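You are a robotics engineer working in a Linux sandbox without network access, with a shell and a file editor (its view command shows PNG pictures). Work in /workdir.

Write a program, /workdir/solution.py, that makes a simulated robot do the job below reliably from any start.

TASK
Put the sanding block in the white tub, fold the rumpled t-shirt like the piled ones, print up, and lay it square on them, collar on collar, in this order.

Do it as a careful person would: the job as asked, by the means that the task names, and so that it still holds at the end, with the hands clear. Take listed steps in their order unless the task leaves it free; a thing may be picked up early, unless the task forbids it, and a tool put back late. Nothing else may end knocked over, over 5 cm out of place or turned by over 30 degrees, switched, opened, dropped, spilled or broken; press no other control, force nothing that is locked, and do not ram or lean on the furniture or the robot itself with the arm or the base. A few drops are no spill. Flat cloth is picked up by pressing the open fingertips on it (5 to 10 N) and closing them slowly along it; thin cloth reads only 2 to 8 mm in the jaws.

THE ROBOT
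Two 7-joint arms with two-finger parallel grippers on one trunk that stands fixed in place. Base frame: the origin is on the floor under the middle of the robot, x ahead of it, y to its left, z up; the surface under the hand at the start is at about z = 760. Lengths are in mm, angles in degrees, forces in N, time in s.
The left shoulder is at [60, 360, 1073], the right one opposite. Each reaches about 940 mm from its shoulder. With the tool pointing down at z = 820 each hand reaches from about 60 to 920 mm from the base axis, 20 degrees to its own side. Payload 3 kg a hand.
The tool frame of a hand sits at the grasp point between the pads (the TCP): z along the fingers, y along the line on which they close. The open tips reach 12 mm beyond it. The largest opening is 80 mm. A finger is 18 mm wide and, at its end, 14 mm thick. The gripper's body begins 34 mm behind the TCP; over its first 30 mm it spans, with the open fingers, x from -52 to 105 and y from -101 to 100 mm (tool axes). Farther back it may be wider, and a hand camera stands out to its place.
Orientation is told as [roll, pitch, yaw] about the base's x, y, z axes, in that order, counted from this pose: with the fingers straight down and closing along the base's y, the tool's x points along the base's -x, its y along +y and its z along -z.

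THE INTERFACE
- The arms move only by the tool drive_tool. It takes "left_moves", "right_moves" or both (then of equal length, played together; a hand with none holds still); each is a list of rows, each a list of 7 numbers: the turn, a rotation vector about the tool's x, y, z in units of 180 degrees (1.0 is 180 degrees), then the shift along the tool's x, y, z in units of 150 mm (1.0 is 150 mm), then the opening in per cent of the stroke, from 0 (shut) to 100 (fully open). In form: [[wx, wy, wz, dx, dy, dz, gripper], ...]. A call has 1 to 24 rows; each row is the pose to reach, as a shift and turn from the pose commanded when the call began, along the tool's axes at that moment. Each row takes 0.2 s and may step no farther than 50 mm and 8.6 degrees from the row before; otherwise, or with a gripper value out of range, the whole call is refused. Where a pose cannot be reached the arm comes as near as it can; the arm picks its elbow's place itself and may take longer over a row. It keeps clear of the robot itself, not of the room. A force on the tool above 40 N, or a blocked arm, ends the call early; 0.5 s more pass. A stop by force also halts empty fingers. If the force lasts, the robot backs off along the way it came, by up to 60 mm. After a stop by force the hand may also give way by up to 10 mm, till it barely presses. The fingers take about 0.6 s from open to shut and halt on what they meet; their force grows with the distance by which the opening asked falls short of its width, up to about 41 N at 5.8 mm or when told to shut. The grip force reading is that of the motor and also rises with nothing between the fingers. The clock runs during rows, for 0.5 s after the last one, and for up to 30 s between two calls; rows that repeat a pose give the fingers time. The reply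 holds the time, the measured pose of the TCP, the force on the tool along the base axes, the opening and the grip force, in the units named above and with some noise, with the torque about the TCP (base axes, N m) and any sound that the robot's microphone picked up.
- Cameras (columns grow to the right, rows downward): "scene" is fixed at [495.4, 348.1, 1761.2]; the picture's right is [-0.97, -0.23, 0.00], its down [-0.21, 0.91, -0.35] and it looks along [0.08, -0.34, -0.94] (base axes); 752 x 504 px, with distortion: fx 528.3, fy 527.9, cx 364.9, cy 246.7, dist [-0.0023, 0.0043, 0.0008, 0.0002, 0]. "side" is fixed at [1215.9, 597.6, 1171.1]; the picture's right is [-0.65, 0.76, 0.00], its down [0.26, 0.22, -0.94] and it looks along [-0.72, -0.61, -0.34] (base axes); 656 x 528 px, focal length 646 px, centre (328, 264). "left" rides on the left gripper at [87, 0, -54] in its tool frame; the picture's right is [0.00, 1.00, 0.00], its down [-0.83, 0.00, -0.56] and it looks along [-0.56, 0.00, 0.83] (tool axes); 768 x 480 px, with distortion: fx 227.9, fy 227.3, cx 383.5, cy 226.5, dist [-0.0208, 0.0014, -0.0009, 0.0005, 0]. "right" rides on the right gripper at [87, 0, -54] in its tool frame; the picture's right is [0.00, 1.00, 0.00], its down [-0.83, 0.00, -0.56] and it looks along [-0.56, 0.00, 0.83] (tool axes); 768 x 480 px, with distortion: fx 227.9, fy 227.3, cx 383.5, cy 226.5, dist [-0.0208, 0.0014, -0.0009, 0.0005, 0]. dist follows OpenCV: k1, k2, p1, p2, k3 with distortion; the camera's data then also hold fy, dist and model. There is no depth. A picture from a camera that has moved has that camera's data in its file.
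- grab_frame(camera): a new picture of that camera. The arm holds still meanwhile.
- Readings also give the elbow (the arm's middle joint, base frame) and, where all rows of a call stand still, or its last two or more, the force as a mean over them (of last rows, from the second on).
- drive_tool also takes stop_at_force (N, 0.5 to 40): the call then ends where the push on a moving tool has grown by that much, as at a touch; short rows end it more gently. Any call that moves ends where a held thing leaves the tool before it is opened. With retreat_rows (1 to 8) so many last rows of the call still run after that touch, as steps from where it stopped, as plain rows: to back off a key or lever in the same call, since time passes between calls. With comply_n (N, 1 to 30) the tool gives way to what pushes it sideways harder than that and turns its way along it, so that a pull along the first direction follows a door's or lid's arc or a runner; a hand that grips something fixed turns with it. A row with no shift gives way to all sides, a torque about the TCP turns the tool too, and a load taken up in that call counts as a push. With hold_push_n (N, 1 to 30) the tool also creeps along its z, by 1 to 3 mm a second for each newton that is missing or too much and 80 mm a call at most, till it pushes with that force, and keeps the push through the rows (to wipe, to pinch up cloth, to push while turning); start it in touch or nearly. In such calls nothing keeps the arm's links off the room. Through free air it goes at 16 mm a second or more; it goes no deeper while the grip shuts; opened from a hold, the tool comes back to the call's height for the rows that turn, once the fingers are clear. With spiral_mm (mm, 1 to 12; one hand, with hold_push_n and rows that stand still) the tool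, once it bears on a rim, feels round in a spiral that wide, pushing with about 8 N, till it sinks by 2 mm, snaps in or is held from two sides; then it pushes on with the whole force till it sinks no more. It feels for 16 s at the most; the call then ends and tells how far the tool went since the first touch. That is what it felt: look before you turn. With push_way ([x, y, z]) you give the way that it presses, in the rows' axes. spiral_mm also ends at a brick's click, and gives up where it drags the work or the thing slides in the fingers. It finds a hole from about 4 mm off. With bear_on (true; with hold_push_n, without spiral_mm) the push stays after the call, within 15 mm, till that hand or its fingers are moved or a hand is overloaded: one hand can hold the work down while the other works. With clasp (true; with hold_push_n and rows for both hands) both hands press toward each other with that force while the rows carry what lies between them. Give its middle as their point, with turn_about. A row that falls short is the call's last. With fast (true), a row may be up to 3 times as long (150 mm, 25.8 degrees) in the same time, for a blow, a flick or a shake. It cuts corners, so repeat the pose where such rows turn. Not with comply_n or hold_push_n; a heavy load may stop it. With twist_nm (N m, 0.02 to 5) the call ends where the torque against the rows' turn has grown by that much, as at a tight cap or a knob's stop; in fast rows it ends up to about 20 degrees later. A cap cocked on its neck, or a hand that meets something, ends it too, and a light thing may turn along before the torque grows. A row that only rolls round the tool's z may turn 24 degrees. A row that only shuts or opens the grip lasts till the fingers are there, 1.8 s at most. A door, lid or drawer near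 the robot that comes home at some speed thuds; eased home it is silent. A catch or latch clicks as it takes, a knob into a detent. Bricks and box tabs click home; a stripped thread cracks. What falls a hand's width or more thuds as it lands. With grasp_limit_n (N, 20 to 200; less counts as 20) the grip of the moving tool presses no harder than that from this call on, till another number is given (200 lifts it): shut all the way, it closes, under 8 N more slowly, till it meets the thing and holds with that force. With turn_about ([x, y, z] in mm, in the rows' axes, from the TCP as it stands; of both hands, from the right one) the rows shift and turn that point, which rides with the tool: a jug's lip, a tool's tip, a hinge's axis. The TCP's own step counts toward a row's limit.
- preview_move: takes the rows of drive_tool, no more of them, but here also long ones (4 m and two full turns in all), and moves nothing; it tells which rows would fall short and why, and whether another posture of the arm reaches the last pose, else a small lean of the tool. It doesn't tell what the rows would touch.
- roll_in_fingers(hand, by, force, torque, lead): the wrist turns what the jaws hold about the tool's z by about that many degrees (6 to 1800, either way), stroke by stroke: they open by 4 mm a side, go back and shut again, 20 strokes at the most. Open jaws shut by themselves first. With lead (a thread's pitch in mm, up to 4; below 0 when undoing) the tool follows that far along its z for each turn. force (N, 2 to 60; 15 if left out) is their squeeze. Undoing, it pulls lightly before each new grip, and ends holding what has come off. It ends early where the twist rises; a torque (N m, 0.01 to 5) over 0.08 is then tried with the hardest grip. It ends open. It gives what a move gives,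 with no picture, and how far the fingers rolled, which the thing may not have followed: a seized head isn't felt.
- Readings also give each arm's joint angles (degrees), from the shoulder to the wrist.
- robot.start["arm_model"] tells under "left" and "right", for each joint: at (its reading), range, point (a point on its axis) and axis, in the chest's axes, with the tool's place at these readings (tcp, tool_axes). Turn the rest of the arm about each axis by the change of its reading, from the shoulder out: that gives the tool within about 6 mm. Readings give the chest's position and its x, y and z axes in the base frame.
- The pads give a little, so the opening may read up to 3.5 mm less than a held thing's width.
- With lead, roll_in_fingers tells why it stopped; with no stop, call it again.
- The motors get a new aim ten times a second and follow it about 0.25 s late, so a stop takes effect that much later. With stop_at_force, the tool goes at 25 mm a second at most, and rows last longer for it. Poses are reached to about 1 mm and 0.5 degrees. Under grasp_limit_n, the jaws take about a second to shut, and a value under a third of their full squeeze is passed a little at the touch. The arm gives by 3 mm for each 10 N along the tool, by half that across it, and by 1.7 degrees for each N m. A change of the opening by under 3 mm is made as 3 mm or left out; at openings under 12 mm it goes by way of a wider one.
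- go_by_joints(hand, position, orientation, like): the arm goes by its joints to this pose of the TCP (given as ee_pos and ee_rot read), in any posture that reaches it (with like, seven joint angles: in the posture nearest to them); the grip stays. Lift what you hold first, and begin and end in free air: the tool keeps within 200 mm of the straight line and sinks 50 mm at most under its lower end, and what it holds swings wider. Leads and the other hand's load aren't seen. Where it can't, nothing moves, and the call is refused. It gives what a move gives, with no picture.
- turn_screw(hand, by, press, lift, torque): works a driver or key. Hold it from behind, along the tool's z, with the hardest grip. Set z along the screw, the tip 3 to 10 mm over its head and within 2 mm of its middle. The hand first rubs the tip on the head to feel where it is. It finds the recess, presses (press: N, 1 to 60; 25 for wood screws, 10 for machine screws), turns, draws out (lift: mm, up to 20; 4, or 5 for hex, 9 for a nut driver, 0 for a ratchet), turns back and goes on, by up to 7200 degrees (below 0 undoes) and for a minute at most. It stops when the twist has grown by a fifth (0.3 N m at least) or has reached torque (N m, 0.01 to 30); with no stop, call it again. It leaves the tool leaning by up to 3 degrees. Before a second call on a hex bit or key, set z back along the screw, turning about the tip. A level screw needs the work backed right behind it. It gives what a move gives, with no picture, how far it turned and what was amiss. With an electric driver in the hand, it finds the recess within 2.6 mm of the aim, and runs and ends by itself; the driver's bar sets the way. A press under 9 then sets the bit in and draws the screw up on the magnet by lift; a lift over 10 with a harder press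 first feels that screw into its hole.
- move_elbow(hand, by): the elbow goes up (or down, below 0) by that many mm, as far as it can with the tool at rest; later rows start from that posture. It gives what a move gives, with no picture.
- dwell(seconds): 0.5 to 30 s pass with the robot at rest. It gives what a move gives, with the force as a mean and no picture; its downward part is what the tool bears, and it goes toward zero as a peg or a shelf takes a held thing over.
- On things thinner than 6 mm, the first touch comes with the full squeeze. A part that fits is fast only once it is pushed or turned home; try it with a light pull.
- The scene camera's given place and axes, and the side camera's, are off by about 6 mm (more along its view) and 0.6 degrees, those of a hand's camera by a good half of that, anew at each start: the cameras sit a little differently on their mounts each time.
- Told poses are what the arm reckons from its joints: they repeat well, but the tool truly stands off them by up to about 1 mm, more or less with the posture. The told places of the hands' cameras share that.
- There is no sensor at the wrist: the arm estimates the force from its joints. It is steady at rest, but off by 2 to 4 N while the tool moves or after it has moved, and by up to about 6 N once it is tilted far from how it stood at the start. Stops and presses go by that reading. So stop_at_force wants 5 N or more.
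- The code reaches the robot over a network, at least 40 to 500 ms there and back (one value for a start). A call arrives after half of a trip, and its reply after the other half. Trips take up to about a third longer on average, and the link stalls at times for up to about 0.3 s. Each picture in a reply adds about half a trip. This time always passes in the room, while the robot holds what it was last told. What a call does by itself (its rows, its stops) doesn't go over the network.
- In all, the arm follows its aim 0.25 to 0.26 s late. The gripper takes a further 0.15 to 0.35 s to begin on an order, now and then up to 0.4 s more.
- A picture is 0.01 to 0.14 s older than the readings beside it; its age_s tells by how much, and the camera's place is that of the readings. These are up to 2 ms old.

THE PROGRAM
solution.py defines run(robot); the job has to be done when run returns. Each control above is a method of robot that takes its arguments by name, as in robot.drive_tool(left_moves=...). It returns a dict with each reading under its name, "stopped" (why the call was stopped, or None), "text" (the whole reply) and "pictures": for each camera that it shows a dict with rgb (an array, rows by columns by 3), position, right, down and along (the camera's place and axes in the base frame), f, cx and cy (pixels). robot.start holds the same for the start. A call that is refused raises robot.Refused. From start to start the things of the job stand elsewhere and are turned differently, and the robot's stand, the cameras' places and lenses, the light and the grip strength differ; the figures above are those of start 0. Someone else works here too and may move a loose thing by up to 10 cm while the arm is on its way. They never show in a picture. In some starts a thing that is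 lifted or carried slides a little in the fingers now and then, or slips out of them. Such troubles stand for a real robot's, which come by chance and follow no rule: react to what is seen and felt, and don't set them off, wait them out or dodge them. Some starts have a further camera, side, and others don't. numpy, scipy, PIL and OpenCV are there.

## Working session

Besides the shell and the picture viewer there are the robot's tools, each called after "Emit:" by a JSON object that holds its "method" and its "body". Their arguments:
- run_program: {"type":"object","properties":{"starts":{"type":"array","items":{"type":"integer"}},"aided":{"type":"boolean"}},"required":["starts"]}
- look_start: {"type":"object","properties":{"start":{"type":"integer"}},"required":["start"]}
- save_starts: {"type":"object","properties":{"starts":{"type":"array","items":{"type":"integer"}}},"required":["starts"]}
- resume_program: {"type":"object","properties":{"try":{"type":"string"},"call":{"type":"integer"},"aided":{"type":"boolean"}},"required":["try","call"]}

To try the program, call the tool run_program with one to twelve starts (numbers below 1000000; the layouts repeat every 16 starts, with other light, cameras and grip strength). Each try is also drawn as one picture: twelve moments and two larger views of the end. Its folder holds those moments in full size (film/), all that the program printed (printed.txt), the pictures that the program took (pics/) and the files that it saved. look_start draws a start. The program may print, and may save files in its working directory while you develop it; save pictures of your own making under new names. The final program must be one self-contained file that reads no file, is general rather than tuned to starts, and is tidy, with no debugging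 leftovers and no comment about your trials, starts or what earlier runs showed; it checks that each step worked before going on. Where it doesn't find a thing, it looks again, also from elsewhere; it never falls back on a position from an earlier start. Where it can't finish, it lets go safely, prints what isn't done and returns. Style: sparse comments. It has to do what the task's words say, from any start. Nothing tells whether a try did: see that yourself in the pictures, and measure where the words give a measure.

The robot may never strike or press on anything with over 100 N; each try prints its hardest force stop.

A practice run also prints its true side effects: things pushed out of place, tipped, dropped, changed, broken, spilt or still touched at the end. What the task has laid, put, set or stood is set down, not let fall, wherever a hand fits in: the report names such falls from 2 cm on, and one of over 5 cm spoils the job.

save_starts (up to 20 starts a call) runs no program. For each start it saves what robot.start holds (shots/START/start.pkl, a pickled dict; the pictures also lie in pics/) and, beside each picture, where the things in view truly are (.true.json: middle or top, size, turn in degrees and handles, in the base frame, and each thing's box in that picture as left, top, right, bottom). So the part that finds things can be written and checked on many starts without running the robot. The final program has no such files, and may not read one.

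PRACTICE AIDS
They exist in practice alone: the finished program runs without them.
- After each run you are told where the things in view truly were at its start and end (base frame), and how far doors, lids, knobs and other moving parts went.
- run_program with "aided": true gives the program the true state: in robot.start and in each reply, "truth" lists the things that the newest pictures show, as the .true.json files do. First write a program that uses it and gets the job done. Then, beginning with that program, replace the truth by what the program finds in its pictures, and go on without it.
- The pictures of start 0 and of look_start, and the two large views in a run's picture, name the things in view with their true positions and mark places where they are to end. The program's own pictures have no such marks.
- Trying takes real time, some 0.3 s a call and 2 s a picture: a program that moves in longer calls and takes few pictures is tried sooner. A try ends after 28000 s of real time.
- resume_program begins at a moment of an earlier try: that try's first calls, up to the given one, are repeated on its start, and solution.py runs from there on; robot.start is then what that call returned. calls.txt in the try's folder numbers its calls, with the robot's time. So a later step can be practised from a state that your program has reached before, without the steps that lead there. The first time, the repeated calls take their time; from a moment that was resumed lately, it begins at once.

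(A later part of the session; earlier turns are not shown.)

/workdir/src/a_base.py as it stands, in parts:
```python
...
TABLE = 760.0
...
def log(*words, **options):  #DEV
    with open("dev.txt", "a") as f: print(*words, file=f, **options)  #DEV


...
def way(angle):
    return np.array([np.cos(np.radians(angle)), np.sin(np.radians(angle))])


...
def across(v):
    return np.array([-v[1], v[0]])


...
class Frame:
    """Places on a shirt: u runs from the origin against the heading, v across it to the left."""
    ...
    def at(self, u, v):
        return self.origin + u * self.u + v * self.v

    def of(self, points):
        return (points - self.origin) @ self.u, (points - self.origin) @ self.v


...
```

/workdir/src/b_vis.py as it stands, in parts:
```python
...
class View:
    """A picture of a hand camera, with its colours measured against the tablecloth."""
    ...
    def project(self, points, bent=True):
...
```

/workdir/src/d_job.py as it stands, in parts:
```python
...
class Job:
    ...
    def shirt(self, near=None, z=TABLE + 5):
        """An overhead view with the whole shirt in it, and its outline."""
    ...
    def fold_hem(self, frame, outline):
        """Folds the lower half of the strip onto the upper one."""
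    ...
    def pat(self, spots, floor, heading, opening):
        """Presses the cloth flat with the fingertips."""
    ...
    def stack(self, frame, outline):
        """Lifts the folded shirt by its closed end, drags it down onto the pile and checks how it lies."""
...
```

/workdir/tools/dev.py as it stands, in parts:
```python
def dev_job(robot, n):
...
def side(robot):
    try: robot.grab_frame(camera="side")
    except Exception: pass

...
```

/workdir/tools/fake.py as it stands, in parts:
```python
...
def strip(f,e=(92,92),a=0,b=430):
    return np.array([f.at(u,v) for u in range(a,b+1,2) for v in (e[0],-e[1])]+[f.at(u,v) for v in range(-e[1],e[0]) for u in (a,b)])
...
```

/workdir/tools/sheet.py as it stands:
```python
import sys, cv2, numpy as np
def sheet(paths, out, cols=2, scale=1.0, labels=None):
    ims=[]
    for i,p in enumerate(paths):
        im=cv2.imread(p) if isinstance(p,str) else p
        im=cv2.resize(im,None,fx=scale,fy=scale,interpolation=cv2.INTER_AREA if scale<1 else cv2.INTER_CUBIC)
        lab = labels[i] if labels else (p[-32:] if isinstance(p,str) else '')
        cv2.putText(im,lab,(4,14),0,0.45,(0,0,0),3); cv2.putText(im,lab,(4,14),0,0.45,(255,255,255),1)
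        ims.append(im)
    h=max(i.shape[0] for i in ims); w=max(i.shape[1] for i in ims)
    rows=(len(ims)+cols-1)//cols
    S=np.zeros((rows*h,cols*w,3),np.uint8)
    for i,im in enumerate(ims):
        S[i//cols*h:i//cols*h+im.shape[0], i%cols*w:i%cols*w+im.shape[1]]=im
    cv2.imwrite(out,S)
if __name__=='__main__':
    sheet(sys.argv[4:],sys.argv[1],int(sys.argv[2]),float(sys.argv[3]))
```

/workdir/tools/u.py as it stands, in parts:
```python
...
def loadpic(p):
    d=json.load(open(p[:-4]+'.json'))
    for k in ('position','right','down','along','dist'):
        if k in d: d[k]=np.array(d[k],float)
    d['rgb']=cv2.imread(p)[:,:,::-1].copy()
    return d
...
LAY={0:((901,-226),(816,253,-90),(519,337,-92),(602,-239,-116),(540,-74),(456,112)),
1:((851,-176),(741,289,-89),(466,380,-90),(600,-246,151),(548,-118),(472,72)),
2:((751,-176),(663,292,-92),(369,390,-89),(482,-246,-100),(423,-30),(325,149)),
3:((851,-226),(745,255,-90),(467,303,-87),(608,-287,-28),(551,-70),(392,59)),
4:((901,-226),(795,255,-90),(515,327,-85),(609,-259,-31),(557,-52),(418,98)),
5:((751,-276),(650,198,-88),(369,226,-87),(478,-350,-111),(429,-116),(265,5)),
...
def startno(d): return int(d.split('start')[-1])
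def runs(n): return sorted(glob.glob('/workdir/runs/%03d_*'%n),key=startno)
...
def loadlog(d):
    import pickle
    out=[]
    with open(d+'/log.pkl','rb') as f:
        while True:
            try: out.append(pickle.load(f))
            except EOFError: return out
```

```bash
cd /workdir; cat tools/dev.py tools/run_full.py tools/mk.sh tools/ed.py tools/dv.sh tools/fin.py tools/fake.py tools/flat.py tools/tr.py; ls runs | tail -20; ls runs/037_start13; df -h . | tail -1
```

```text
def dev_job(robot, n):
    LAY={0:((901,-226),(816,253,-90),(519,337,-92)),1:((851,-176),(741,289,-89),(466,380,-90)),2:((751,-176),(663,292,-92),(369,390,-89)),
    5:((751,-276),(650,198,-88),(369,226,-87)),9:((851,-276),(758,199,-89),(473,224,-88)),13:((951,-176),(845,305,-90),(567,382,-87)),15:((751,-176),(646,295,-87),(364,362,-91))}
    d,t,p=LAY[n%16]
    job=Job(robot)
    job.room=Room((d[0]-548,d[1]-342,d[0]),(np.array(t[:2],float),t[2]),(np.array(p[:2],float)-[11,3],p[2]+90),job.arms.linkage)
    for h in HANDS:
        if job.arms.width(h)<12: job.arms.at[h][6]=0
    return job

def side(robot):
    try: robot.grab_frame(camera="side")
    except Exception: pass

def tshirt(job):
    for t in job.arms.last.get("truth",[]):
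        if t["name"]=="yellow t-shirt": log("TRUE", str({k:np.round(v).astype(int).tolist() for k,v in t.items() if k in("corners","own_corners","top_z","neck")}).replace(" ",""))


class Logged:
    def __init__(self, robot):
        import pickle
        self._r, self._log, self._p = robot, [], pickle
        self.start, self.Refused = robot.start, robot.Refused
        self._add("start", {}, robot.start)

    def _add(self, name, kw, reply):
        with open("log.pkl", "ab") as f:
            self._p.dump((name, kw, {k: v for k, v in reply.items() if k != "pictures"}), f)

    def __getattr__(self, name):
        def call(**kw):
            reply = getattr(self._r, name)(**kw)
            self._add(name, kw, reply)
            return reply
        return call


def guarded(body):
    def run(robot):
        try:
            body(Logged(robot))
        except Exception as e:
            import traceback
            log(traceback.format_exc()); print("FAILED", repr(e)[:150])
    return run

STOP = False

STOP = True

@guarded
def run(robot):
    job = Job(robot)
    view = job.survey()
    job.put_block(view)
    job.put_shirt(view)
    side(robot)
#!/bin/bash
cd /workdir; cat src/[a-y]_*.py tools/dev.py - > solution.py; python3 -m py_compile solution.py
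def sub(f,a,b,n=1):
    s=open(f).read(); assert a in s,(f,a); open(f,'w').write(s.replace(a,b,n))
def between(f,a,b,new):
    s=open(f).read(); i=s.index(a); j=s.index(b,i+1) if b else len(s); open(f,'w').write(s[:i]+new+s[j:])
A,B,C,D='src/a_base.py','src/b_vis.py','src/c_plan.py','src/d_job.py'
#!/bin/bash
# usage: dv.sh RUN [from-pattern] : condensed dev logs
cd /workdir; for d in $(ls -d runs/$(printf %03d $1)_* | sort -t t -k3 -n); do echo "== ${d##*_}"; sed -n "/${2:-flat?}/,\$p" $d/dev.txt | grep -v '^  \|folded l\|folded r\|patted None\|Traceback' | sed 's/, /,/g' | cut -c1-${3:-260}; done
# usage: fin.py RUN starts : packet, and the pile after stacking with the true pile (green) and true shirt corners (red)
exec(open('/workdir/tools/u.py').read()); exec(open('/workdir/tools/kin.py').read())
os.path.exists("/workdir/view/a.png") and os.remove("/workdir/view/a.png")
R=[]
for run in sys.argv[1].split(','):
  for d in runs(int(run)):
    st=startno(d)
    if len(sys.argv)>2 and str(st) not in sys.argv[2].split(','): continue
    fs=[f for f in sorted(glob.glob(d+'/pics/*_left.png')) if loadpic(f)['position'][2]>1090]
    pic=loadpic(fs[-1]); x,y,yaw=LAY[st%16][2]
    c=Canvas(pic,x-160,x+160,y-140,y+140,z=830,k=1.3,grid=0)
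    c.poly(rectangle(np.array([x,y],float),yaw,189,229),(0,160,0))
    if os.path.exists(d+'/log.pkl'):
        T=[t for n,kw,r in loadlog(d) for t in r.get('truth',[]) if t['name']=='yellow t-shirt']
        if T: c.dot(np.array(T[-1]['corners'])[:,:2]); c.dot(np.array(T[-1]['own_corners']+[T[-1]['neck']])[:,:2],(255,0,0))
    cv2.putText(c.im,'%s/%d'%(run,st),(5,15),0,.5,(0,0,255),1); R.append(c.im)
per=min(4,len(R)) if len(R)!=6 else 3
while len(R)%per: R.append(R[0]*0)
cv2.imwrite('/workdir/view/a.png',np.vstack([np.hstack(R[i:i+per]) for i in range(0,len(R),per)]))
# kinematic stand-in for the robot, for planner checks
exec(open('/workdir/solution.py').read())
import pickle,time
np.set_printoptions(suppress=True,linewidth=200)
log=print
class Fake:
    Refused=ValueError
    def __init__(s,n):
        s.start=pickle.load(open(f'/workdir/shots/{n}/start.pkl','rb')); s.K={h:Linkage(s.start,h) for h in HANDS}; s.q={h:s.K[h].home.copy() for h in HANDS}; s.t=0; s.w={h:80. for h in HANDS}; s.roll=0
    def reply(s):
        r={'stopped':None,'text':'','time':s.t}
        for h in HANDS:
            p,T,_,_=s.K[h].pose(s.q[h]); r[h+'_ee_pos']=p.tolist(); r[h+'_ee_rot']=Rotation.from_matrix(T@DOWN).as_euler('xyz',degrees=True).tolist(); r[h+'_width']=max(s.w[h],3.); r[h+'_joint angles']=np.degrees(s.q[h]).tolist()
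        return r
    def drive_tool(s,**kw):
        for h in HANDS:
            if h+'_moves' in kw:
                p,T,_,_=s.K[h].pose(s.q[h])
                for m in kw[h+'_moves']:
                    G=T@Rotation.from_rotvec(np.array(m[:3])*np.pi).as_matrix(); g=p+T@np.array(m[3:6])*150
                    for _ in range(3):
                        tcp,tool,axis,point=s.K[h].pose(s.q[h]); J=np.vstack([np.cross(axis,tcp-point).T/1000,axis.T]); e=np.r_[(g-tcp)/1000,cv2.Rodrigues(G@tool.T)[0][:,0]]
                        s.q[h]=s.q[h]+J.T@np.linalg.solve(J@J.T+1e-5*np.eye(6),e)
                    s.w[h]=m[6]*.8; s.roll=max(s.roll,abs(np.degrees(s.q[h][2])))
                n=len(kw[h+'_moves'])
        s.t+=.2*n+.7
        return s.reply()
    def go_by_joints(s,hand,position,orientation,like):
        q=np.radians(like); a=s.K[hand].pose(s.q[hand]); m=s.K[hand].pose((q+s.q[hand])/2); b=s.K[hand].pose(q)
        if gap(a[0],b[0])>3 or gap(a[0],m[0])>25: print('[reset err %.0f swing %.0f]'%(gap(a[0],b[0]),gap(a[0],m[0])),end=' ')
        s.q[hand]=q; s.t+=1.5
        return s.reply()
def blind(job):
    def pinch(wishes,onward,outline=None):
        t=time.time(); goals,*legs=job.approach(job.room.plans(wishes,onward)); job.arms.move({h:changed(s,opening=0) for h,s in goals.items()}); job.status('%.1fs'%(time.time()-t)); return legs,{h:np.zeros(2) for h in goals}
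    job.pinch=pinch
    return job
def strip(f,e=(92,92),a=0,b=430):
    return np.array([f.at(u,v) for u in range(a,b+1,2) for v in (e[0],-e[1])]+[f.at(u,v) for v in range(-e[1],e[0]) for u in (a,b)])
def tee(f):
    P=[(0,152),(250,152),(260,165),(300,215),(370,225),(405,150),(430,55),(430,-55),(405,-150),(370,-225),(300,-215),(260,-165),(250,-152),(0,-152)]
    return even(np.array([f.at(*p) for p in P]),2)
HEMS={0:(770,-152),13:(805,-100),9:(730,-207),2:(622,-105),5:(630,-200),1:(730,-115),15:(618,-108)}
# usage: flat.py RUN starts [k ...]: the k-th overhead pictures from the one in which the shirt lies flat, in the shirt's frame, with the true corners
import os; os.path.exists("/workdir/view/a.png") and os.remove("/workdir/view/a.png")
exec(open('/workdir/tools/u.py').read()); exec(open('/workdir/tools/kin.py').read())
log=lambda *a,**k:None
ks=[int(k) for k in sys.argv[3].split(',')] if len(sys.argv)>3 else [0]
u0=int(sys.argv[4]) if len(sys.argv)>4 else -15; S=float(sys.argv[5]) if len(sys.argv)>5 else 1.0
R=[]
for st in sys.argv[2].split(','):
    d='/workdir/runs/%03d_start%s'%(int(sys.argv[1]),st)
    fs=[f for f in sorted(glob.glob(d+'/pics/*.png')) if ('left' in f or 'right' in f)]
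    L=[r for n,kw,r in loadlog(d) if n=='grab_frame' and kw['camera']!='side']; fs=fs[-len(L):]
    over=[(f,r) for f,r in zip(fs,L) if loadpic(f)['position'][2]>1090]
    frame=None
    for i,(f,r) in enumerate(over):
        try: v=loadview(f); o=find_shirt(v,GRID[...,1]<150,765); hem=o is not None and find_hem(v,o); frame=hem and lies_flat(o,hem)
        except Exception: continue
        if frame: break
    if not frame: print(st,'never flat'); continue
    for k in ks:
        if i+k>=len(over): continue
        f,r=over[i+k]; v=loadview(f)
        U,V=np.meshgrid(np.arange(u0,450,1/S),np.arange(215,-215,-1/S),indexing='ij')
        P=frame.at(U[...,None],V[...,None]); uv=v.project(np.dstack([P,np.full(U.shape,768)])).astype(np.float32)
        im=cv2.remap(v.picture['rgb'][:,:,::-1].copy(),uv[...,0],uv[...,1],cv2.INTER_CUBIC)
        for a in range(0,450,50):
            for b in range(-200,201,50): cv2.drawMarker(im,(int((215-b)*S),int((a-u0)*S)),(255,0,0),0,3)
        for t in r.get('truth',[]):
            if t['name']=='yellow t-shirt':
                for c in t['own_corners']+[t['neck']]:
                    a,b=frame.of(np.array(c[:2])); cv2.circle(im,(int((215-b)*S),int((a-u0)*S)),3,(0,0,255) if c[2]>764 else (255,0,255),-1)
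        cv2.putText(im,'%s+%d'%(st,k),(5,15),0,.5,(0,0,255),1); R.append(im)
per=min(len(R),int(1500/R[0].shape[1]))
while len(R)%per: R.append(R[0]*0)
cv2.imwrite('/workdir/view/a.png',np.vstack([np.hstack(R[i:i+per]) for i in range(0,len(R),per)]))
exec(open('/workdir/tools/kin.py').read())
import sys
L=loadlog('/workdir/runs/%03d_start%s'%(int(sys.argv[1]),sys.argv[2])); t0=float(sys.argv[3]) if len(sys.argv)>3 else 0; last=None
for i,(name,kw,r) in enumerate(L):
    for t in r.get('truth',[]):
        if t["name"]=="yellow t-shirt" and r.get("time",-1)>=t0:
            oc=np.array(t['own_corners']+[t['neck']]).astype(int)
            if last is None or abs(oc-last).max()>3: print(i,round(r['time']),str(oc.tolist()).replace(' ',''),t['top_z'])
            last=oc
033_start0
033_start13
033_start15
033_start2
033_start5
033_start9
034_start0
035_start0
035_start13
035_start15
035_start2
035_start5
035_start9
036_start9
037_start1
037_start12
037_start13
037_start2
037_start6
037_start9
calls.txt
dev.txt
film
film.png
log.pkl
pics
printed.txt
solution.py
/dev/vda        252G  2.5G   79G   3% /
```

```bash
cd /workdir; tools/dv.sh 37 "flat?" 230 | sed -n '/== start13/,$p' | head -60; cat runs/037_start13/dev.txt | tail -40 | cut -c1-250 | head -0; python3 tools/flat.py 37 13 0,1,2,3 -15 0.85
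```

```text
== start13
hemcost -0.1 flat? len 248 skew 2 body 152..203 sh -1000 [75] lay_out [[759,-247],[731,57]] None False
w0.03 w0.02 [80] shift [6,6] [2,-2]
[88] pinched l[723,49,775,-40,0,0] w2.7 r[745,-237,775,5,0,0] w3.4
hemcost -0.2 flat? len 414 skew -3 body 145..161 sh 175 [108] lay_out [[796,-244],[796,42]] 3 False
[108] edge [144,148,148,147,148,149,149,148,147,148,145,148,169,174,181,181,178,165,142,109] [414,-1]
{m11} {l 8>-10} w0.03 w0.03 [116] shift [2,-2] [0,0]
[120] pinched l[468,-279,777,2,0,0] w4.6 r[780,-237,775,3,0,0] w3.0
[135] edge [88,87,88,87,90,90,90,90,89,90,89,88,87,88,85,86,86,85,82,81] [411,-5]
[135] edge [155,156,157,158,159,159,158,159,160,159,160,201,202,209,209,204,189,160,116,67] [411,-5]
{m12} {r 19>0} w0.03 w0.02 [143] shift [4,6] [2,2]
[147] pinched l[768,48,777,3,0,0] w2.3 r[484,79,776,2,0,0] w2.7
{l 25>0} [162] edge [94,96,96,98,98,97,98,97,97,97,96,95,95,95,96,96,95,96,96,67] [410,0]
w0.05 w0.03 [179] shift [6,8] [4,-2]
[183] pinched l[799,-20,778,-57,-15,-6] w3.0 r[802,-166,776,92,0,4] w3.8
{l 38>0} [199] packet 192 220 [[103,103,103,103,102,99,101,101,98],[84,82,82,82,82,81,80,79,78]]
TRUE {'corners':[[609,-194,782],[601,-10,772],[420,-20,762],[407,-201,768]],'top_z':819,'own_corners':[[462,-78,799],[420,-140,767],[512,-139,774],[515,-101,770]],'neck':[397,-114,762]}
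[202] pile [[553,386],2]
w0.05 w0.04 [208] shift [8,2] [4,-4]
[213] pinched l[592,-28,781,-87,0,5] w6.1 r[596,-176,780,92,0,5] w8.4
[226] laid l[486,455,843,-88,0,0] w6.1 r[491,314,843,92,2,-1] w7.6
match 0.97 [255] on pile [-10,8,3] [133,112]
TRUE {'corners':[[678,318,819],[644,489,816],[438,470,826],[454,292,826]],'top_z':842,'own_corners':[[578,489,771],[609,341,817],[561,359,829],[556,391,820]],'neck':[672,396,812]}
```

View /workdir/view/a.png

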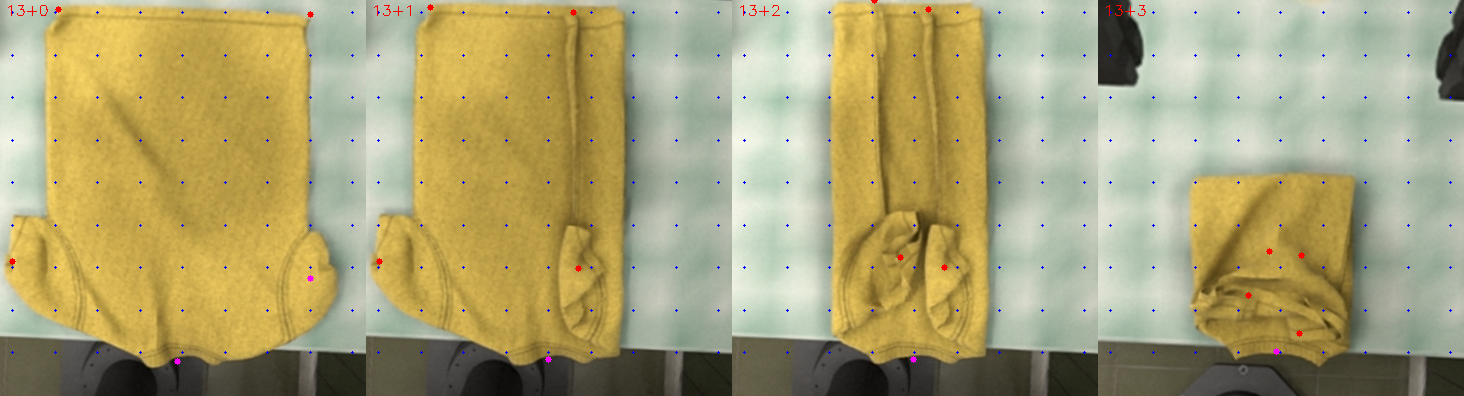

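```bash
cd /workdir; ls runs/037_start13/film runs/037_start13/pics | tr '\n' ' '; python3 tools/tr.py 37 13 160; cat tools/sides.py; cat tools/u.py | head -70
```

```text
runs/037_start13/film: 00_0s.png 01_16s.png 02_32s.png 03_52s.png 04_74s.png 05_97s.png 06_108s.png 07_130s.png 08_155s.png 09_183s.png 10_218s.png 11_255s.png  runs/037_start13/pics: 000_left.json 000_left.png 000_right.json 000_right.png 000_scene.json 000_scene.png 000_side.json 000_side.png 002_left.json 002_left.png 003_right.json 003_right.png 007_left.json 007_left.png 013_left.json 013_left.png 024_left.json 024_left.png 027_right.json 027_right.png 035_left.json 035_left.png 036_right.json 036_right.png 054_right.json 054_right.png 058_left.json 058_left.png 059_right.json 059_right.png 074_right.json 074_right.png 079_right.json 079_right.png 080_left.json 080_left.png 091_right.json 091_right.png 096_left.json 096_left.png 097_right.json 097_right.png 109_right.json 109_right.png 120_left.json 120_left.png 121_right.json 121_right.png 134_right.json 134_right.png 137_left.json 137_left.png 141_left.json 141_left.png 142_right.json 142_right.png 165_left.json 165_left.png 166_side.json 166_side.png 84 161 [[809,-53,773],[800,-117,776],[498,-150,779],[507,-98,774],[388,-118,757]] 798.0
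90 172 [[809,-53,773],[800,-116,775],[503,-142,775],[507,-99,774],[388,-118,757]] 793.0
98 183 [[819,-50,770],[803,-121,787],[513,-138,775],[516,-97,773],[397,-114,762]] 793.0
99 188 [[534,-63,889],[510,-131,903],[513,-138,775],[516,-97,773],[397,-114,762]] 905.0
100 189 [[483,-68,800],[459,-135,819],[512,-138,774],[515,-101,770],[397,-114,762]] 819.0
101 190 [[470,-74,802],[440,-136,813],[512,-138,774],[515,-101,770],[397,-114,762]] 817.0
102 192 [[462,-78,799],[420,-140,767],[512,-139,774],[515,-101,770],[397,-114,762]] 818.0
116 213 [[463,-80,802],[431,-141,773],[520,-139,774],[522,-101,769],[407,-113,762]] 819.0
117 218 [[547,187,895],[558,43,900],[567,51,977],[564,93,971],[586,85,863]] 1092.0
118 222 [[644,487,902],[672,347,917],[673,359,995],[651,390,976],[716,380,884]] 1106.0
119 226 [[579,490,771],[607,342,817],[561,358,834],[559,393,828],[672,397,812]] 859.0
128 249 [[578,489,771],[609,341,817],[561,359,829],[556,392,819],[672,395,812]] 842.0
# usage: sides.py RUN start x y z : appends crops of the side pictures under view/a.png
exec(open('/workdir/tools/u.py').read())
d='/workdir/runs/%03d_start%s'%(int(sys.argv[1]),sys.argv[2]); p=np.array([[float(v) for v in sys.argv[3:6]]]); sd=[]
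for f in sorted(glob.glob(d+'/pics/*side.png'))[-4:]:
    if os.path.basename(f).startswith('000'): continue
    pic=loadpic(f); v=View.__new__(View); v.picture=pic; v.eye=pic['position']; uv=v.project(p)[0].astype(int)
    im=cv2.copyMakeBorder(cv2.imread(f),300,300,300,300,0)[uv[1]+300-170:uv[1]+300+70,uv[0]+300-120:uv[0]+300+120]
    sd.append(cv2.resize(im,None,fx=1.5,fy=1.5,interpolation=cv2.INTER_CUBIC))
a=cv2.imread('/workdir/view/a.png'); b=np.hstack(sd); W=max(a.shape[1],b.shape[1])
cv2.imwrite('/workdir/view/a.png',np.vstack([np.pad(r,((0,0),(0,W-r.shape[1]),(0,0))) for r in (a,b)]))
import json, sys, glob, os, re, time
sys.path.insert(0,'/workdir/tools')
from sheet import sheet
for _f in sorted(glob.glob('/workdir/src/[a-y]_*.py')): exec(compile(open(_f).read(),_f,'exec'))
def loadpic(p):
    d=json.load(open(p[:-4]+'.json'))
    for k in ('position','right','down','along','dist'):
        if k in d: d[k]=np.array(d[k],float)
    d['rgb']=cv2.imread(p)[:,:,::-1].copy()
    return d
def hand_of(pic):
    C=np.array([[0,1,0],[-.8266,0,-.5628],[-.5628,0,.8266]])
    R=np.array([pic['right'],pic['down'],pic['along']]).T@C
    p=pic['position']-R@[87,0,-54]
    turn=Rotation.from_matrix(R@DOWN); up=turn.apply([0,0,1.])
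    lean=across(unit(up[:2]))*np.degrees(np.arccos(np.clip(up[2],-1,1)))
    rest=Rotation.from_rotvec([*lean,0],degrees=True).inv()*turn
    return np.array([*p,angle_of(rest.apply([1.,0,0])),*lean,80])
def loadview(p,opening=80,tint=None):
    pic=loadpic(p); return View(pic,hand_of(pic),opening,tint)
def ortho(pic,x0,x1,y0,y1,z=765,s=1.0,grid=50):
    v=View.__new__(View); v.picture=pic; v.eye=pic['position']
    X,Y=np.meshgrid(np.arange(x1,x0,-1/s),np.arange(y1,y0,-1/s),indexing='ij')
    uv=v.project(np.stack([X,Y,np.full_like(X,z)],-1)).clip(-1e4,1e4).astype(np.float32)
    im=cv2.remap(pic['rgb'][:,:,::-1].copy(),uv[...,0],uv[...,1],cv2.INTER_CUBIC)
    if grid:
        for x in range(int(np.ceil(x0/grid))*grid,int(x1),grid):
            r=int((x1-x)*s); cv2.putText(im,str(x),(0,r+4),0,0.33,(255,0,0),1)
            for y in range(int(np.ceil(y0/grid))*grid,int(y1),grid):
                cv2.drawMarker(im,(int((y1-y)*s),r),(255,0,0),0,3)
        for y in range(int(np.ceil(y0/grid/2))*grid*2,int(y1),grid*2):
            cv2.putText(im,str(y),(int((y1-y)*s)-14,im.shape[0]-4),0,0.33,(255,0,0),1)
    return im
class Canvas:
    def __init__(s,pic,x0,x1,y0,y1,z=765,k=1.0,grid=50):
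        s.im=ortho(pic,x0,x1,y0,y1,z,k,grid); s.x1,s.y1,s.k=x1,y1,k
    def px(s,p):
        p=np.reshape(p,(-1,2)); return np.round(np.stack([(s.y1-p[:,1])*s.k,(s.x1-p[:,0])*s.k],-1)).astype(np.int32)
    def poly(s,p,c=(0,0,255),closed=True): cv2.polylines(s.im,[s.px(p)],closed,c,1)
    def dot(s,p,c=(0,0,255)):
        for q in s.px(p): cv2.circle(s.im,tuple(map(int,q)),3,c,-1)
# layout: door, tub(x,y,yaw), pile(x,y,yaw), block(x,y,yaw), sleeve A, sleeve B
LAY={0:((901,-226),(816,253,-90),(519,337,-92),(602,-239,-116),(540,-74),(456,112)),
1:((851,-176),(741,289,-89),(466,380,-90),(600,-246,151),(548,-118),(472,72)),
2:((751,-176),(663,292,-92),(369,390,-89),(482,-246,-100),(423,-30),(325,149)),
3:((851,-226),(745,255,-90),(467,303,-87),(608,-287,-28),(551,-70),(392,59)),
4:((901,-226),(795,255,-90),(515,327,-85),(609,-259,-31),(557,-52),(418,98)),
5:((751,-276),(650,198,-88),(369,226,-87),(478,-350,-111),(429,-116),(265,5)),
6:((751,-276),(660,198,-87),(369,170,-87),(525,-351,147),(390,-235),(289,-58)),
7:((851,-176),(745,305,-90),(469,358,-89),(592,-284,146),(535,-56),(412,107)),
8:((751,-176),(654,299,-90),(361,336,-89),(476,-308,-125),(501,-58),(333,59)),
9:((851,-276),(758,199,-89),(473,224,-88),(620,-261,-91),(479,-114),(382,65)),
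10:((751,-176),(647,288,-90),(373,357,-90),(478,-173,-7),(382,-114),(340,86)),
11:((851,-276),(745,205,-90),(464,281,-91),(571,-339,-101),(463,-218),(369,-37)),
12:((951,-176),(853,301,-91),(563,344,-88),(651,-205,-5),(597,-53),(486,118)),
13:((951,-176),(845,305,-90),(567,382,-87),(696,-160,127),(619,-31),(468,106)),
14:((951,-176),(845,298,-88),(568,312,-90),(706,-256,170),(643,-102),(489,31)),
15:((751,-176),(646,295,-87),(364,362,-91),(493,-201,-29),(409,2),(257,139))}
def startno(d): return int(d.split('start')[-1])
def runs(n): return sorted(glob.glob('/workdir/runs/%03d_*'%n),key=startno)
np.set_printoptions(precision=1,suppress=True,linewidth=200)

def loadlog(d):
    import pickle
    out=[]
    with open(d+'/log.pkl','rb') as f:
        while True:
            try: out.append(pickle.load(f))
            except EOFError: return out
```

View /workdir/runs/037_start13/film.png

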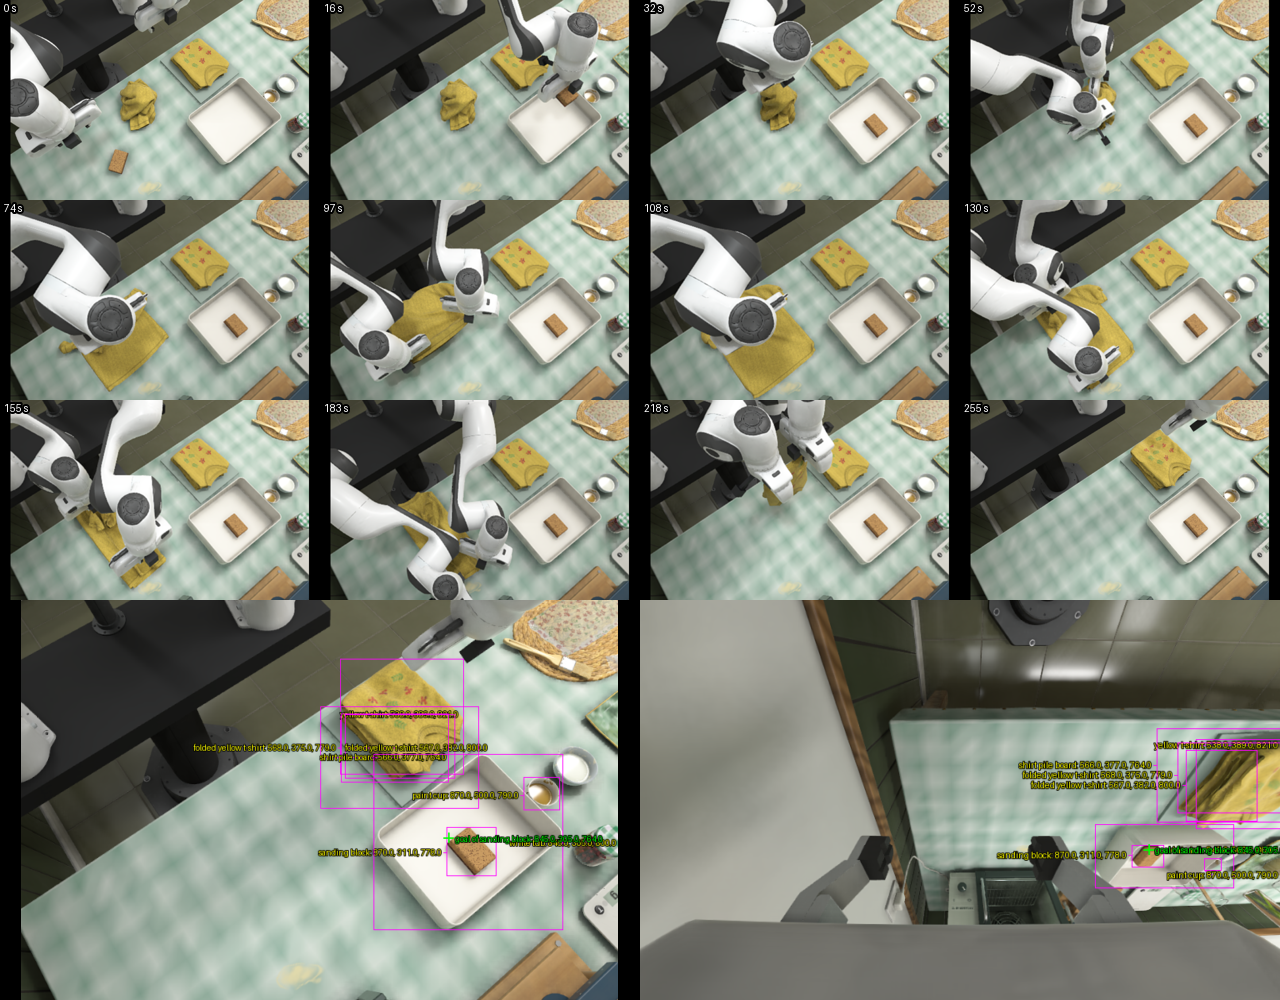

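```bash
cd /workdir; cat > tools/score.py <<'EOF'
# usage: score.py RUN[,RUN] : the true end state in the true pile's frame (a along toward the collar, b to the left)
exec(open('/workdir/tools/u.py').read())
for run in sys.argv[1].split(','):
  for d in runs(int(run)):
    if not os.path.exists(d+'/log.pkl'): continue
    L=loadlog(d); T=[t for n,kw,r in L for t in r.get('truth',[]) if t['name']=='yellow t-shirt']
    if not T: continue
    x,y,yaw=LAY[startno(d)%16][2]; u=way(yaw+90); t=T[-1]
    f=lambda P:str([[int((p[:2]-[x,y])@u),int((p[:2]-[x,y])@across(u)),int(p[2])] for p in np.array(P)]).replace(' ','')
    print(d[-12:].strip('/s'),'box',f(t['corners']),'own',f(t['own_corners']),'neck',f([t['neck']]),'top',t['top_z'])
if len(sys.argv)>2: print(t)
EOF
python3 tools/score.py 35,36,37 x
```

```text
035_start0 box [[96,-70,830],[101,101,791],[-99,98,829],[-93,-88,823]] own [[101,101,791],[90,-35,822],[-1,-48,824],[3,75,823]] neck [[105,26,812]] top 842.0
035_start2 box [[91,-89,821],[70,107,804],[-99,95,834],[-96,-93,848]] own [[84,79,818],[81,-50,823],[-5,-93,817],[-28,51,825]] neck [[97,-9,812]] top 853.0
035_start5 box [[238,-515,772],[244,-282,762],[-125,-250,767],[-176,-518,772]] own [[244,-282,762],[223,-484,769],[-71,-478,784],[-81,-272,761]] neck [[-180,-423,762]] top 799.0
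035_start9 box [[113,-85,815],[104,82,817],[-100,86,824],[-96,-94,821]] own [[84,88,813],[79,-60,817],[19,-56,823],[3,110,793]] neck [[116,3,810]] top 842.0
035_start13 box [[209,-578,764],[229,-344,770],[-96,-281,773],[-194,-571,765]] own [[229,-344,770],[198,-517,782],[-98,-522,793],[-78,-296,761]] neck [[-205,-485,762]] top 799.0
035_start15 box [[102,-71,824],[79,102,819],[-116,90,834],[-108,-90,816]] own [[77,89,817],[68,-75,822],[3,-52,825],[0,62,822]] neck [[96,15,812]] top 844.0
036_start9 box [[235,-581,762],[244,-259,762],[-137,-302,767],[-132,-562,772]] own [[244,-259,762],[235,-581,762],[-65,-569,784],[-32,-265,771]] neck [[-166,-417,762]] top 802.0
037_start1 box [[113,-76,821],[103,89,811],[-107,97,818],[-109,-86,828]] own [[64,69,815],[60,-61,823],[21,-59,831],[10,49,823]] neck [[115,0,812]] top 844.0
037_start2 box [[113,-78,817],[106,96,810],[-107,91,834],[-104,-92,823]] own [[54,49,816],[61,-84,812],[63,-67,823],[7,62,828]] neck [[120,6,809]] top 842.0
037_start6 box [[242,-474,766],[244,-302,762],[-159,-316,769],[-166,-483,768]] own [[246,-356,776],[221,-440,775],[-107,-473,781],[-81,-363,787]] neck [[-176,-400,762]] top 795.0
037_start9 box [[114,-72,813],[112,94,814],[-101,89,823],[-101,-83,821]] own [[91,87,812],[67,-52,814],[30,-70,821],[6,58,828]] neck [[120,15,802]] top 842.0
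037_start12 box [[114,-79,818],[110,80,812],[-111,83,821],[-106,-90,824]] own [[73,78,815],[50,-64,821],[16,-50,826],[9,28,822]] neck [[118,0,810]] top 842.0
037_start13 box [[107,-69,819],[82,102,816],[-124,94,826],[-117,-83,826]] own [[16,106,771],[39,-43,817],[-7,-22,829],[-10,9,820]] neck [[105,8,812]] top 842.0
{'name': 'yellow t-shirt', 'centre': [538.0, 389.0, 821.0], 'corners': [[678.0, 318.0, 819.0], [644.0, 489.0, 816.0], [438.0, 470.0, 826.0], [454.0, 292.0, 826.0]], 'top_z': 842.0, 'own_corners': [[578.0, 489.0, 771.0], [609.0, 341.0, 817.0], [561.0, 359.0, 829.0], [556.0, 391.0, 820.0]], 'lies_open': 0.32, 'neck': [672.0, 396.0, 812.0]}
```

```bash
cd /workdir; sed -n '105,146p' runs/037_start13/calls.txt | cut -c1-110 | awk '{print $1,$2,$3,$4,$5}' | tr '\n' ';'; cat tools/run_stack.py; grep -n "survey\|tub close" runs/037_start13/dev.txt
```

```text
105 198.1 s drive_tool ;106 198.9 s drive_tool ;107 199.0 s grab_frame ;108 201.2 s drive_tool ;109 201.9 s drive_tool ;110 202.0 s grab_frame ;111 206.1 s drive_tool ;112 208.2 s drive_tool ;113 208.3 s grab_frame ;114 208.6 s grab_frame ;115 210.1 s drive_tool ;116 213.0 s drive_tool ;117 218.2 s drive_tool ;118 221.8 s drive_tool ;119 226.3 s drive_tool ;120 227.4 s drive_tool ;121 229.0 s drive_tool ;122 230.1 s drive_tool ;123 233.8 s go_by_joints ;124 235.1 s go_by_joints ;125 238.9 s drive_tool ;126 239.9 s drive_tool ;127 244.5 s drive_tool ;128 249.1 s drive_tool ;129 250.5 s drive_tool ;130 251.4 s drive_tool ;131 252.4 s drive_tool ;132 254.1 s drive_tool ;133 255.0 s drive_tool ;134 255.0 s grab_frame ;135 255.3 s grab_frame ;

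@guarded
def run(robot):
    job = dev_job(robot, 0)
    job.stack(Frame(np.array([768, -153.]), 2))
    side(robot); tshirt(job)
1:tubfit 0.92 [2] survey [398, -514, 946] [[844, 315], 90] [[549, 384], 2]
4:tubfit 0.97 [16] tub close [[837, 311], 91]
```

```bash
cd /workdir; python3 - <<'EOF'
exec(open('tools/u.py').read())
L=loadlog('runs/037_start13')
print([(i,n,round(r['time'])) for i,(n,kw,r) in enumerate(L) if n=='grab_frame'])
EOF
cat >> tools/dev.py <<'EOF'


def corners(job, frame, tag=""):
    for t in job.arms.last.get("truth", []):
        if t["name"] == "yellow t-shirt":
            P = np.array(t["own_corners"] + [t["neck"]])
            log(tag, str(np.column_stack([*frame.of(P[:, :2]), P[:, 2]]).round().astype(int).tolist()).replace(" ", ""), t["top_z"])
EOF
cat > /tmp/r.py <<'EOF'

@guarded
def run(robot):
    job = dev_job(robot, 13)
    frame = Frame(np.array([796, -101.]), 2.7)
    _, outline = job.shirt()
    corners(job, frame, "strip")
    job.pat([frame.at(u, 0) for u in (360, 325, 290, 255)], TABLE + 8, frame.heading, 72)
    side(robot)
    job.fold_hem(frame, outline)
    _, outline = job.shirt(frame.at(300, 0), TABLE + 15)
    corners(job, frame, "packet")
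    follow = job.follow
    def slow(*legs, step=45.0):
        if step == 30 and len(legs) == 5:
            for leg in legs:
                follow(leg, step=step); side(robot); corners(job, frame, "lift %.0f" % job.arms.at["left"][2])
        else:
            follow(*legs, step=step)
    job.follow = slow
    job.stack(frame, outline)
    side(robot)
EOF
tools/mk.sh < /tmp/r.py
```

```text
Traceback (most recent call last):
  File "<stdin>", line 3, in <module>
KeyError: 'time'
```

```bash
cd /workdir; grep -n grab_frame runs/037_start13/calls.txt | awk '{print $1,$2}' | tr '\n' ';'
```

```text
2:2 2.0;3:3 2.2;6:6 7.5;11:11 16.2;19:19 27.7;22:22 31.9;28:28 44.1;29:29 44.3;42:42 75.0;45:45 80.0;46:46 80.2;57:57 108.1;61:61 115.7;62:62 115.9;71:71 134.8;75:75 143.3;76:76 143.5;86:86 161.8;95:95 178.9;96:96 179.1;107:107 199.0;110:110 202.0;113:113 208.3;114:114 208.6;134:134 255.0;135:135 255.3;
```

Emit:
{"method": "resume_program", "body": {"try": "037_start13", "call": 86, "aided": true}}

```text
start 13: the program ran to its end; ended at 275 s after 62 calls; force stops 0; side effects: none; picture: runs/038_start13/film.png
truly, at the start (base frame, mm): sanding block middle [696.0, -160.0, 774.0], turned 127.0 degrees; shirt tub top [845.0, 305.0, 764.0], turned -90.0 degrees; yellow t-shirt middle [543.0, 49.0, 792.0], its own corners (two of the hem, then the upper outer ends) [[469.0, 21.0, 761.0], [536.0, 50.0, 761.0], [619.0, -31.0, 761.0], [468.0, 107.0, 761.0]], the middle of its top edge [630.0, 52.0, 765.0], 20% lying open; folded yellow t-shirt middle [567.0, 382.0, 800.0], turned -87.0 degrees; folded yellow t-shirt middle [568.0, 375.0, 779.0], turned -89.0 degrees; shirt pile board middle [566.0, 377.0, 764.0], turned -88.0 degrees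; drying box door middle [951.0, -176.0, 887.0], turned to 0.0 degrees (shut 0.0, open 110.0); drying box knob middle [944.0, -354.0, 840.0], turned to -35.0 degrees (shut -35.0, open 35.0)
truly, at the end (base frame, mm): sanding block middle [870.0, 311.0, 778.0], turned 179.0 degrees; shirt tub top [845.0, 305.0, 764.0], turned -90.0 degrees; yellow t-shirt middle [549.0, 385.0, 823.0], its own corners (two of the hem, then the upper outer ends) [[629.0, 464.0, 812.0], [619.0, 334.0, 813.0], [561.0, 350.0, 833.0], [574.0, 392.0, 824.0]], the middle of its top edge [673.0, 388.0, 812.0], 30% lying open; folded yellow t-shirt middle [567.0, 382.0, 800.0], turned -87.0 degrees; folded yellow t-shirt middle [568.0, 376.0, 779.0], turned -89.0 degrees; shirt pile board middle [566.0, 377.0, 764.0], turned -88.0 degrees; white tub middle [845.0, 305.0, 800.0], turned -90.0 degrees; paint cup middle [870.0, 500.0, 790.0], turned -90.0 degrees
truly, parts that move: drying box door turns from 0 (shut) to 110 (open) degrees: 0 at the start, 0 to 0 on the way, 0 at the end; drying box knob turns from -35 (shut) to 35 (open) degrees: -35 at the start, -35 to -35 on the way, -35 at the end; press screw turns from 0 (shut) to 1620 (open) degrees: 0 at the start, 0 to 0 on the way, 0 at the end; kitchen scale tare button slides from 0 (shut) to 2 (open) mm: -0 at the start, -0 to -0 on the way, -0 at the end; press ram slides from 0 (shut) to 36 (open) mm: 0 at the start, 0 to 0 on the way, 0 at the end; press plate slides from 0 (shut) to 14 (open) mm: -0 at the start, -0 to -0 on the way, -0 at the end; drying box fan turns from 0 (shut) to 360 (open) degrees: 0 at the start, 0 to 0 on the way, 0 at the end
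```

```bash
cd /workdir; cat runs/038_start13/dev.txt | cut -c1-200; cat > tools/sd.py <<'EOF'
# usage: sd.py RUN start [x y z size] : all side pictures of a try, cropped round a point
exec(open('/workdir/tools/u.py').read())
d='/workdir/runs/%03d_start%s'%(int(sys.argv[1]),sys.argv[2]); p=np.array([[float(v) for v in sys.argv[3:6]]]); n=int(sys.argv[6]); k=float(sys.argv[7]) if len(sys.argv)>7 else 1.5; sd=[]
for f in sorted(glob.glob(d+'/pics/*side.png')):
    if os.path.basename(f).startswith('000'): continue
    pic=loadpic(f); v=View.__new__(View); v.picture=pic; v.eye=pic['position']; uv=v.project(p)[0].astype(int)+300
    im=cv2.copyMakeBorder(cv2.imread(f),300,300,300,300,0)[uv[1]-n//2:uv[1]+n//2,uv[0]-n//2:uv[0]+n//2]
    sd.append(cv2.resize(im,None,fx=k,fy=k,interpolation=cv2.INTER_CUBIC))
per=min(len(sd),int(1500/sd[0].shape[1]))
while len(sd)%per: sd.append(sd[0]*0)
cv2.imwrite('/workdir/view/a.png',np.vstack([np.hstack(sd[i:i+per]) for i in range(0,len(sd),per)]))
EOF
python3 tools/sd.py 38 13 560 -60 900 240 1.5
```

```text
strip [[-15,47,773],[-3,-16,776],[300,-35,779],[289,17,774],[408,2,757]] 798.0
{r -10>0} [176] patted None l[542,-112,815,3,0,0] w71.4
w0.04 w0.03 [183] shift [6, 8] [4, -2]
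[188] pinched l[800,-21,778,-57,-15,-5] w3.4 r[800,-165,776,93,0,4] w3.8
[195] folded l[465,-33,810,-57,-15,-1] w3.4 r[471,-180,811,93,0,0] w3.8
{l 39>0} packet [[328,43,797],[390,-24,765],[291,-27,774],[282,13,771],[401,5,762]] 817.0
[213] pile [[553, 386], 2]
w0.04 w0.03 [220] shift [8, 2] [2, -4]
[224] pinched l[585,-30,780,-87,-1,5] w6.1 r[588,-176,780,92,0,5] w8.0
lift 837 [[394,62,765],[374,-28,765],[279,-28,779],[273,13,774],[389,0,762]] 852.0
lift 929 [[348,49,762],[326,-32,763],[275,-31,838],[274,14,834],[341,-5,762]] 944.0
lift 1010 [[330,80,811],[336,-44,835],[299,-31,915],[307,17,907],[299,-3,799]] 1026.0
lift 1080 [[323,80,879],[332,-44,902],[298,-31,983],[305,17,976],[289,-1,868]] 1095.0
lift 1086 [[121,567,886],[104,457,915],[88,468,1001],[115,503,977],[52,476,891]] 1106.0
[241] laid l[487,455,844,-88,0,0] w6.1 r[496,312,842,92,2,-1] w7.2
{l 100>0} {r 8>22} [270] patted None l[587,431,869,2,0,0] w29.3
match 0.96 [274] on pile [-16, 4, 0] [125, 110]
TRUE {'corners':[[674,307,818],[643,491,828],[457,474,828],[457,291,823]],'top_z':846,'own_corners':[[629,464,812],[619,334,813],[561,350,833],[574,392,824]],'neck':[673,388,812]}
```

View /workdir/view/a.png

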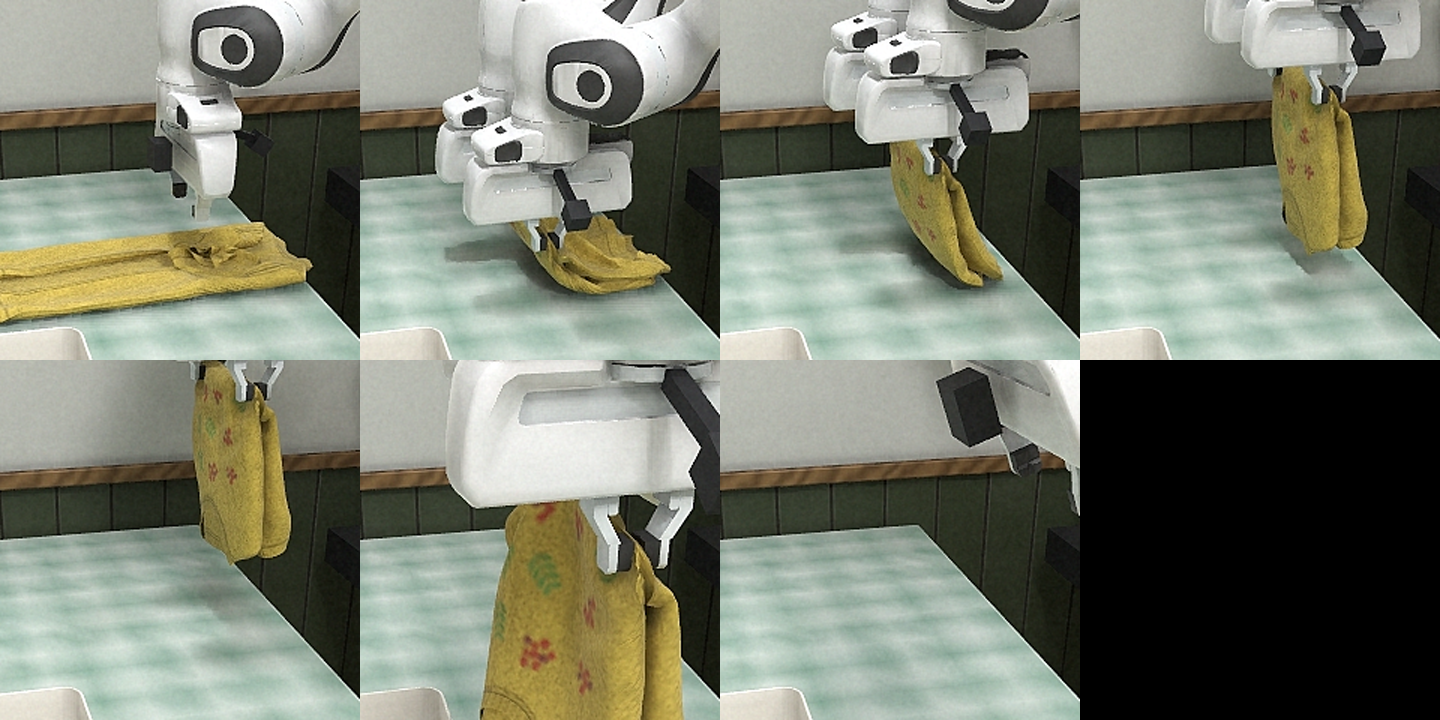

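```bash
cd /workdir; python3 - <<'EOF'
s=open('/tmp/r.py').read()
s=s.replace('''    job.pat([frame.at(u, 0) for u in (360, 325, 290, 255)], TABLE + 8, frame.heading, 72)
    side(robot)
''','''    job.pat([frame.at(u, 0) for u in (360, 325, 290, 255)], TABLE + 8, frame.heading, 72)
    job.pat([frame.at(u, 88) for u in (20, 36, 76, 92, 130)], TABLE - 1, frame.heading + 90, 14)
    job.pat([frame.at(u, -80) for u in (20, 36, 76, 92, 130)], TABLE - 1, frame.heading + 90, 14)
    job.shirt()
    corners(job, frame, "pressed")
    side(robot)
''')
open('/tmp/r2.py','w').write(s)
EOF
tools/mk.sh < /tmp/r2.py
```

```text
(no output)
```

Emit:
{"method": "resume_program", "body": {"try": "037_start13", "call": 86, "aided": true}}

```text
start 13: the program ran to its end; ended at 293 s after 73 calls; force stops 2, the hardest at 40 N; side effects: none; picture: runs/039_start13/film.png
truly, at the start (base frame, mm): sanding block middle [696.0, -160.0, 774.0], turned 127.0 degrees; shirt tub top [845.0, 305.0, 764.0], turned -90.0 degrees; yellow t-shirt middle [543.0, 49.0, 792.0], its own corners (two of the hem, then the upper outer ends) [[469.0, 21.0, 761.0], [536.0, 50.0, 761.0], [619.0, -31.0, 761.0], [468.0, 107.0, 761.0]], the middle of its top edge [630.0, 52.0, 765.0], 20% lying open; folded yellow t-shirt middle [567.0, 382.0, 800.0], turned -87.0 degrees; folded yellow t-shirt middle [568.0, 375.0, 779.0], turned -89.0 degrees; shirt pile board middle [566.0, 377.0, 764.0], turned -88.0 degrees; drying box door middle [951.0, -176.0, 887.0], turned to 0.0 degrees (shut 0.0, open 110.0); drying box knob middle [944.0, -354.0, 840.0], turned to -35.0 degrees (shut -35.0, open 35.0)
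truly, at the end (base frame, mm): sanding block middle [870.0, 311.0, 778.0], turned 179.0 degrees; shirt tub top [845.0, 305.0, 764.0], turned -90.0 degrees; yellow t-shirt middle [547.0, 387.0, 822.0], its own corners (two of the hem, then the upper outer ends) [[624.0, 485.0, 811.0], [613.0, 357.0, 814.0], [566.0, 360.0, 827.0], [574.0, 394.0, 825.0]], the middle of its top edge [677.0, 395.0, 812.0], 30% lying open; folded yellow t-shirt middle [567.0, 382.0, 800.0], turned -87.0 degrees; folded yellow t-shirt middle [568.0, 376.0, 779.0], turned -89.0 degrees; shirt pile board middle [566.0, 377.0, 764.0], turned -88.0 degrees; white tub middle [845.0, 305.0, 800.0], turned -90.0 degrees; paint cup middle [870.0, 500.0, 790.0], turned -90.0 degrees
truly, parts that move: drying box door turns from 0 (shut) to 110 (open) degrees: 0 at the start, 0 to 0 on the way, 0 at the end; drying box knob turns from -35 (shut) to 35 (open) degrees: -35 at the start, -35 to -35 on the way, -35 at the end; press ram slides from 0 (shut) to 36 (open) mm: 0 at the start, 0 to 0 on the way, 0 at the end; press plate slides from 0 (shut) to 14 (open) mm: -0 at the start, -0 to -0 on the way, -0 at the end; press screw turns from 0 (shut) to 1620 (open) degrees: 0 at the start, 0 to 0 on the way, 0 at the end
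```

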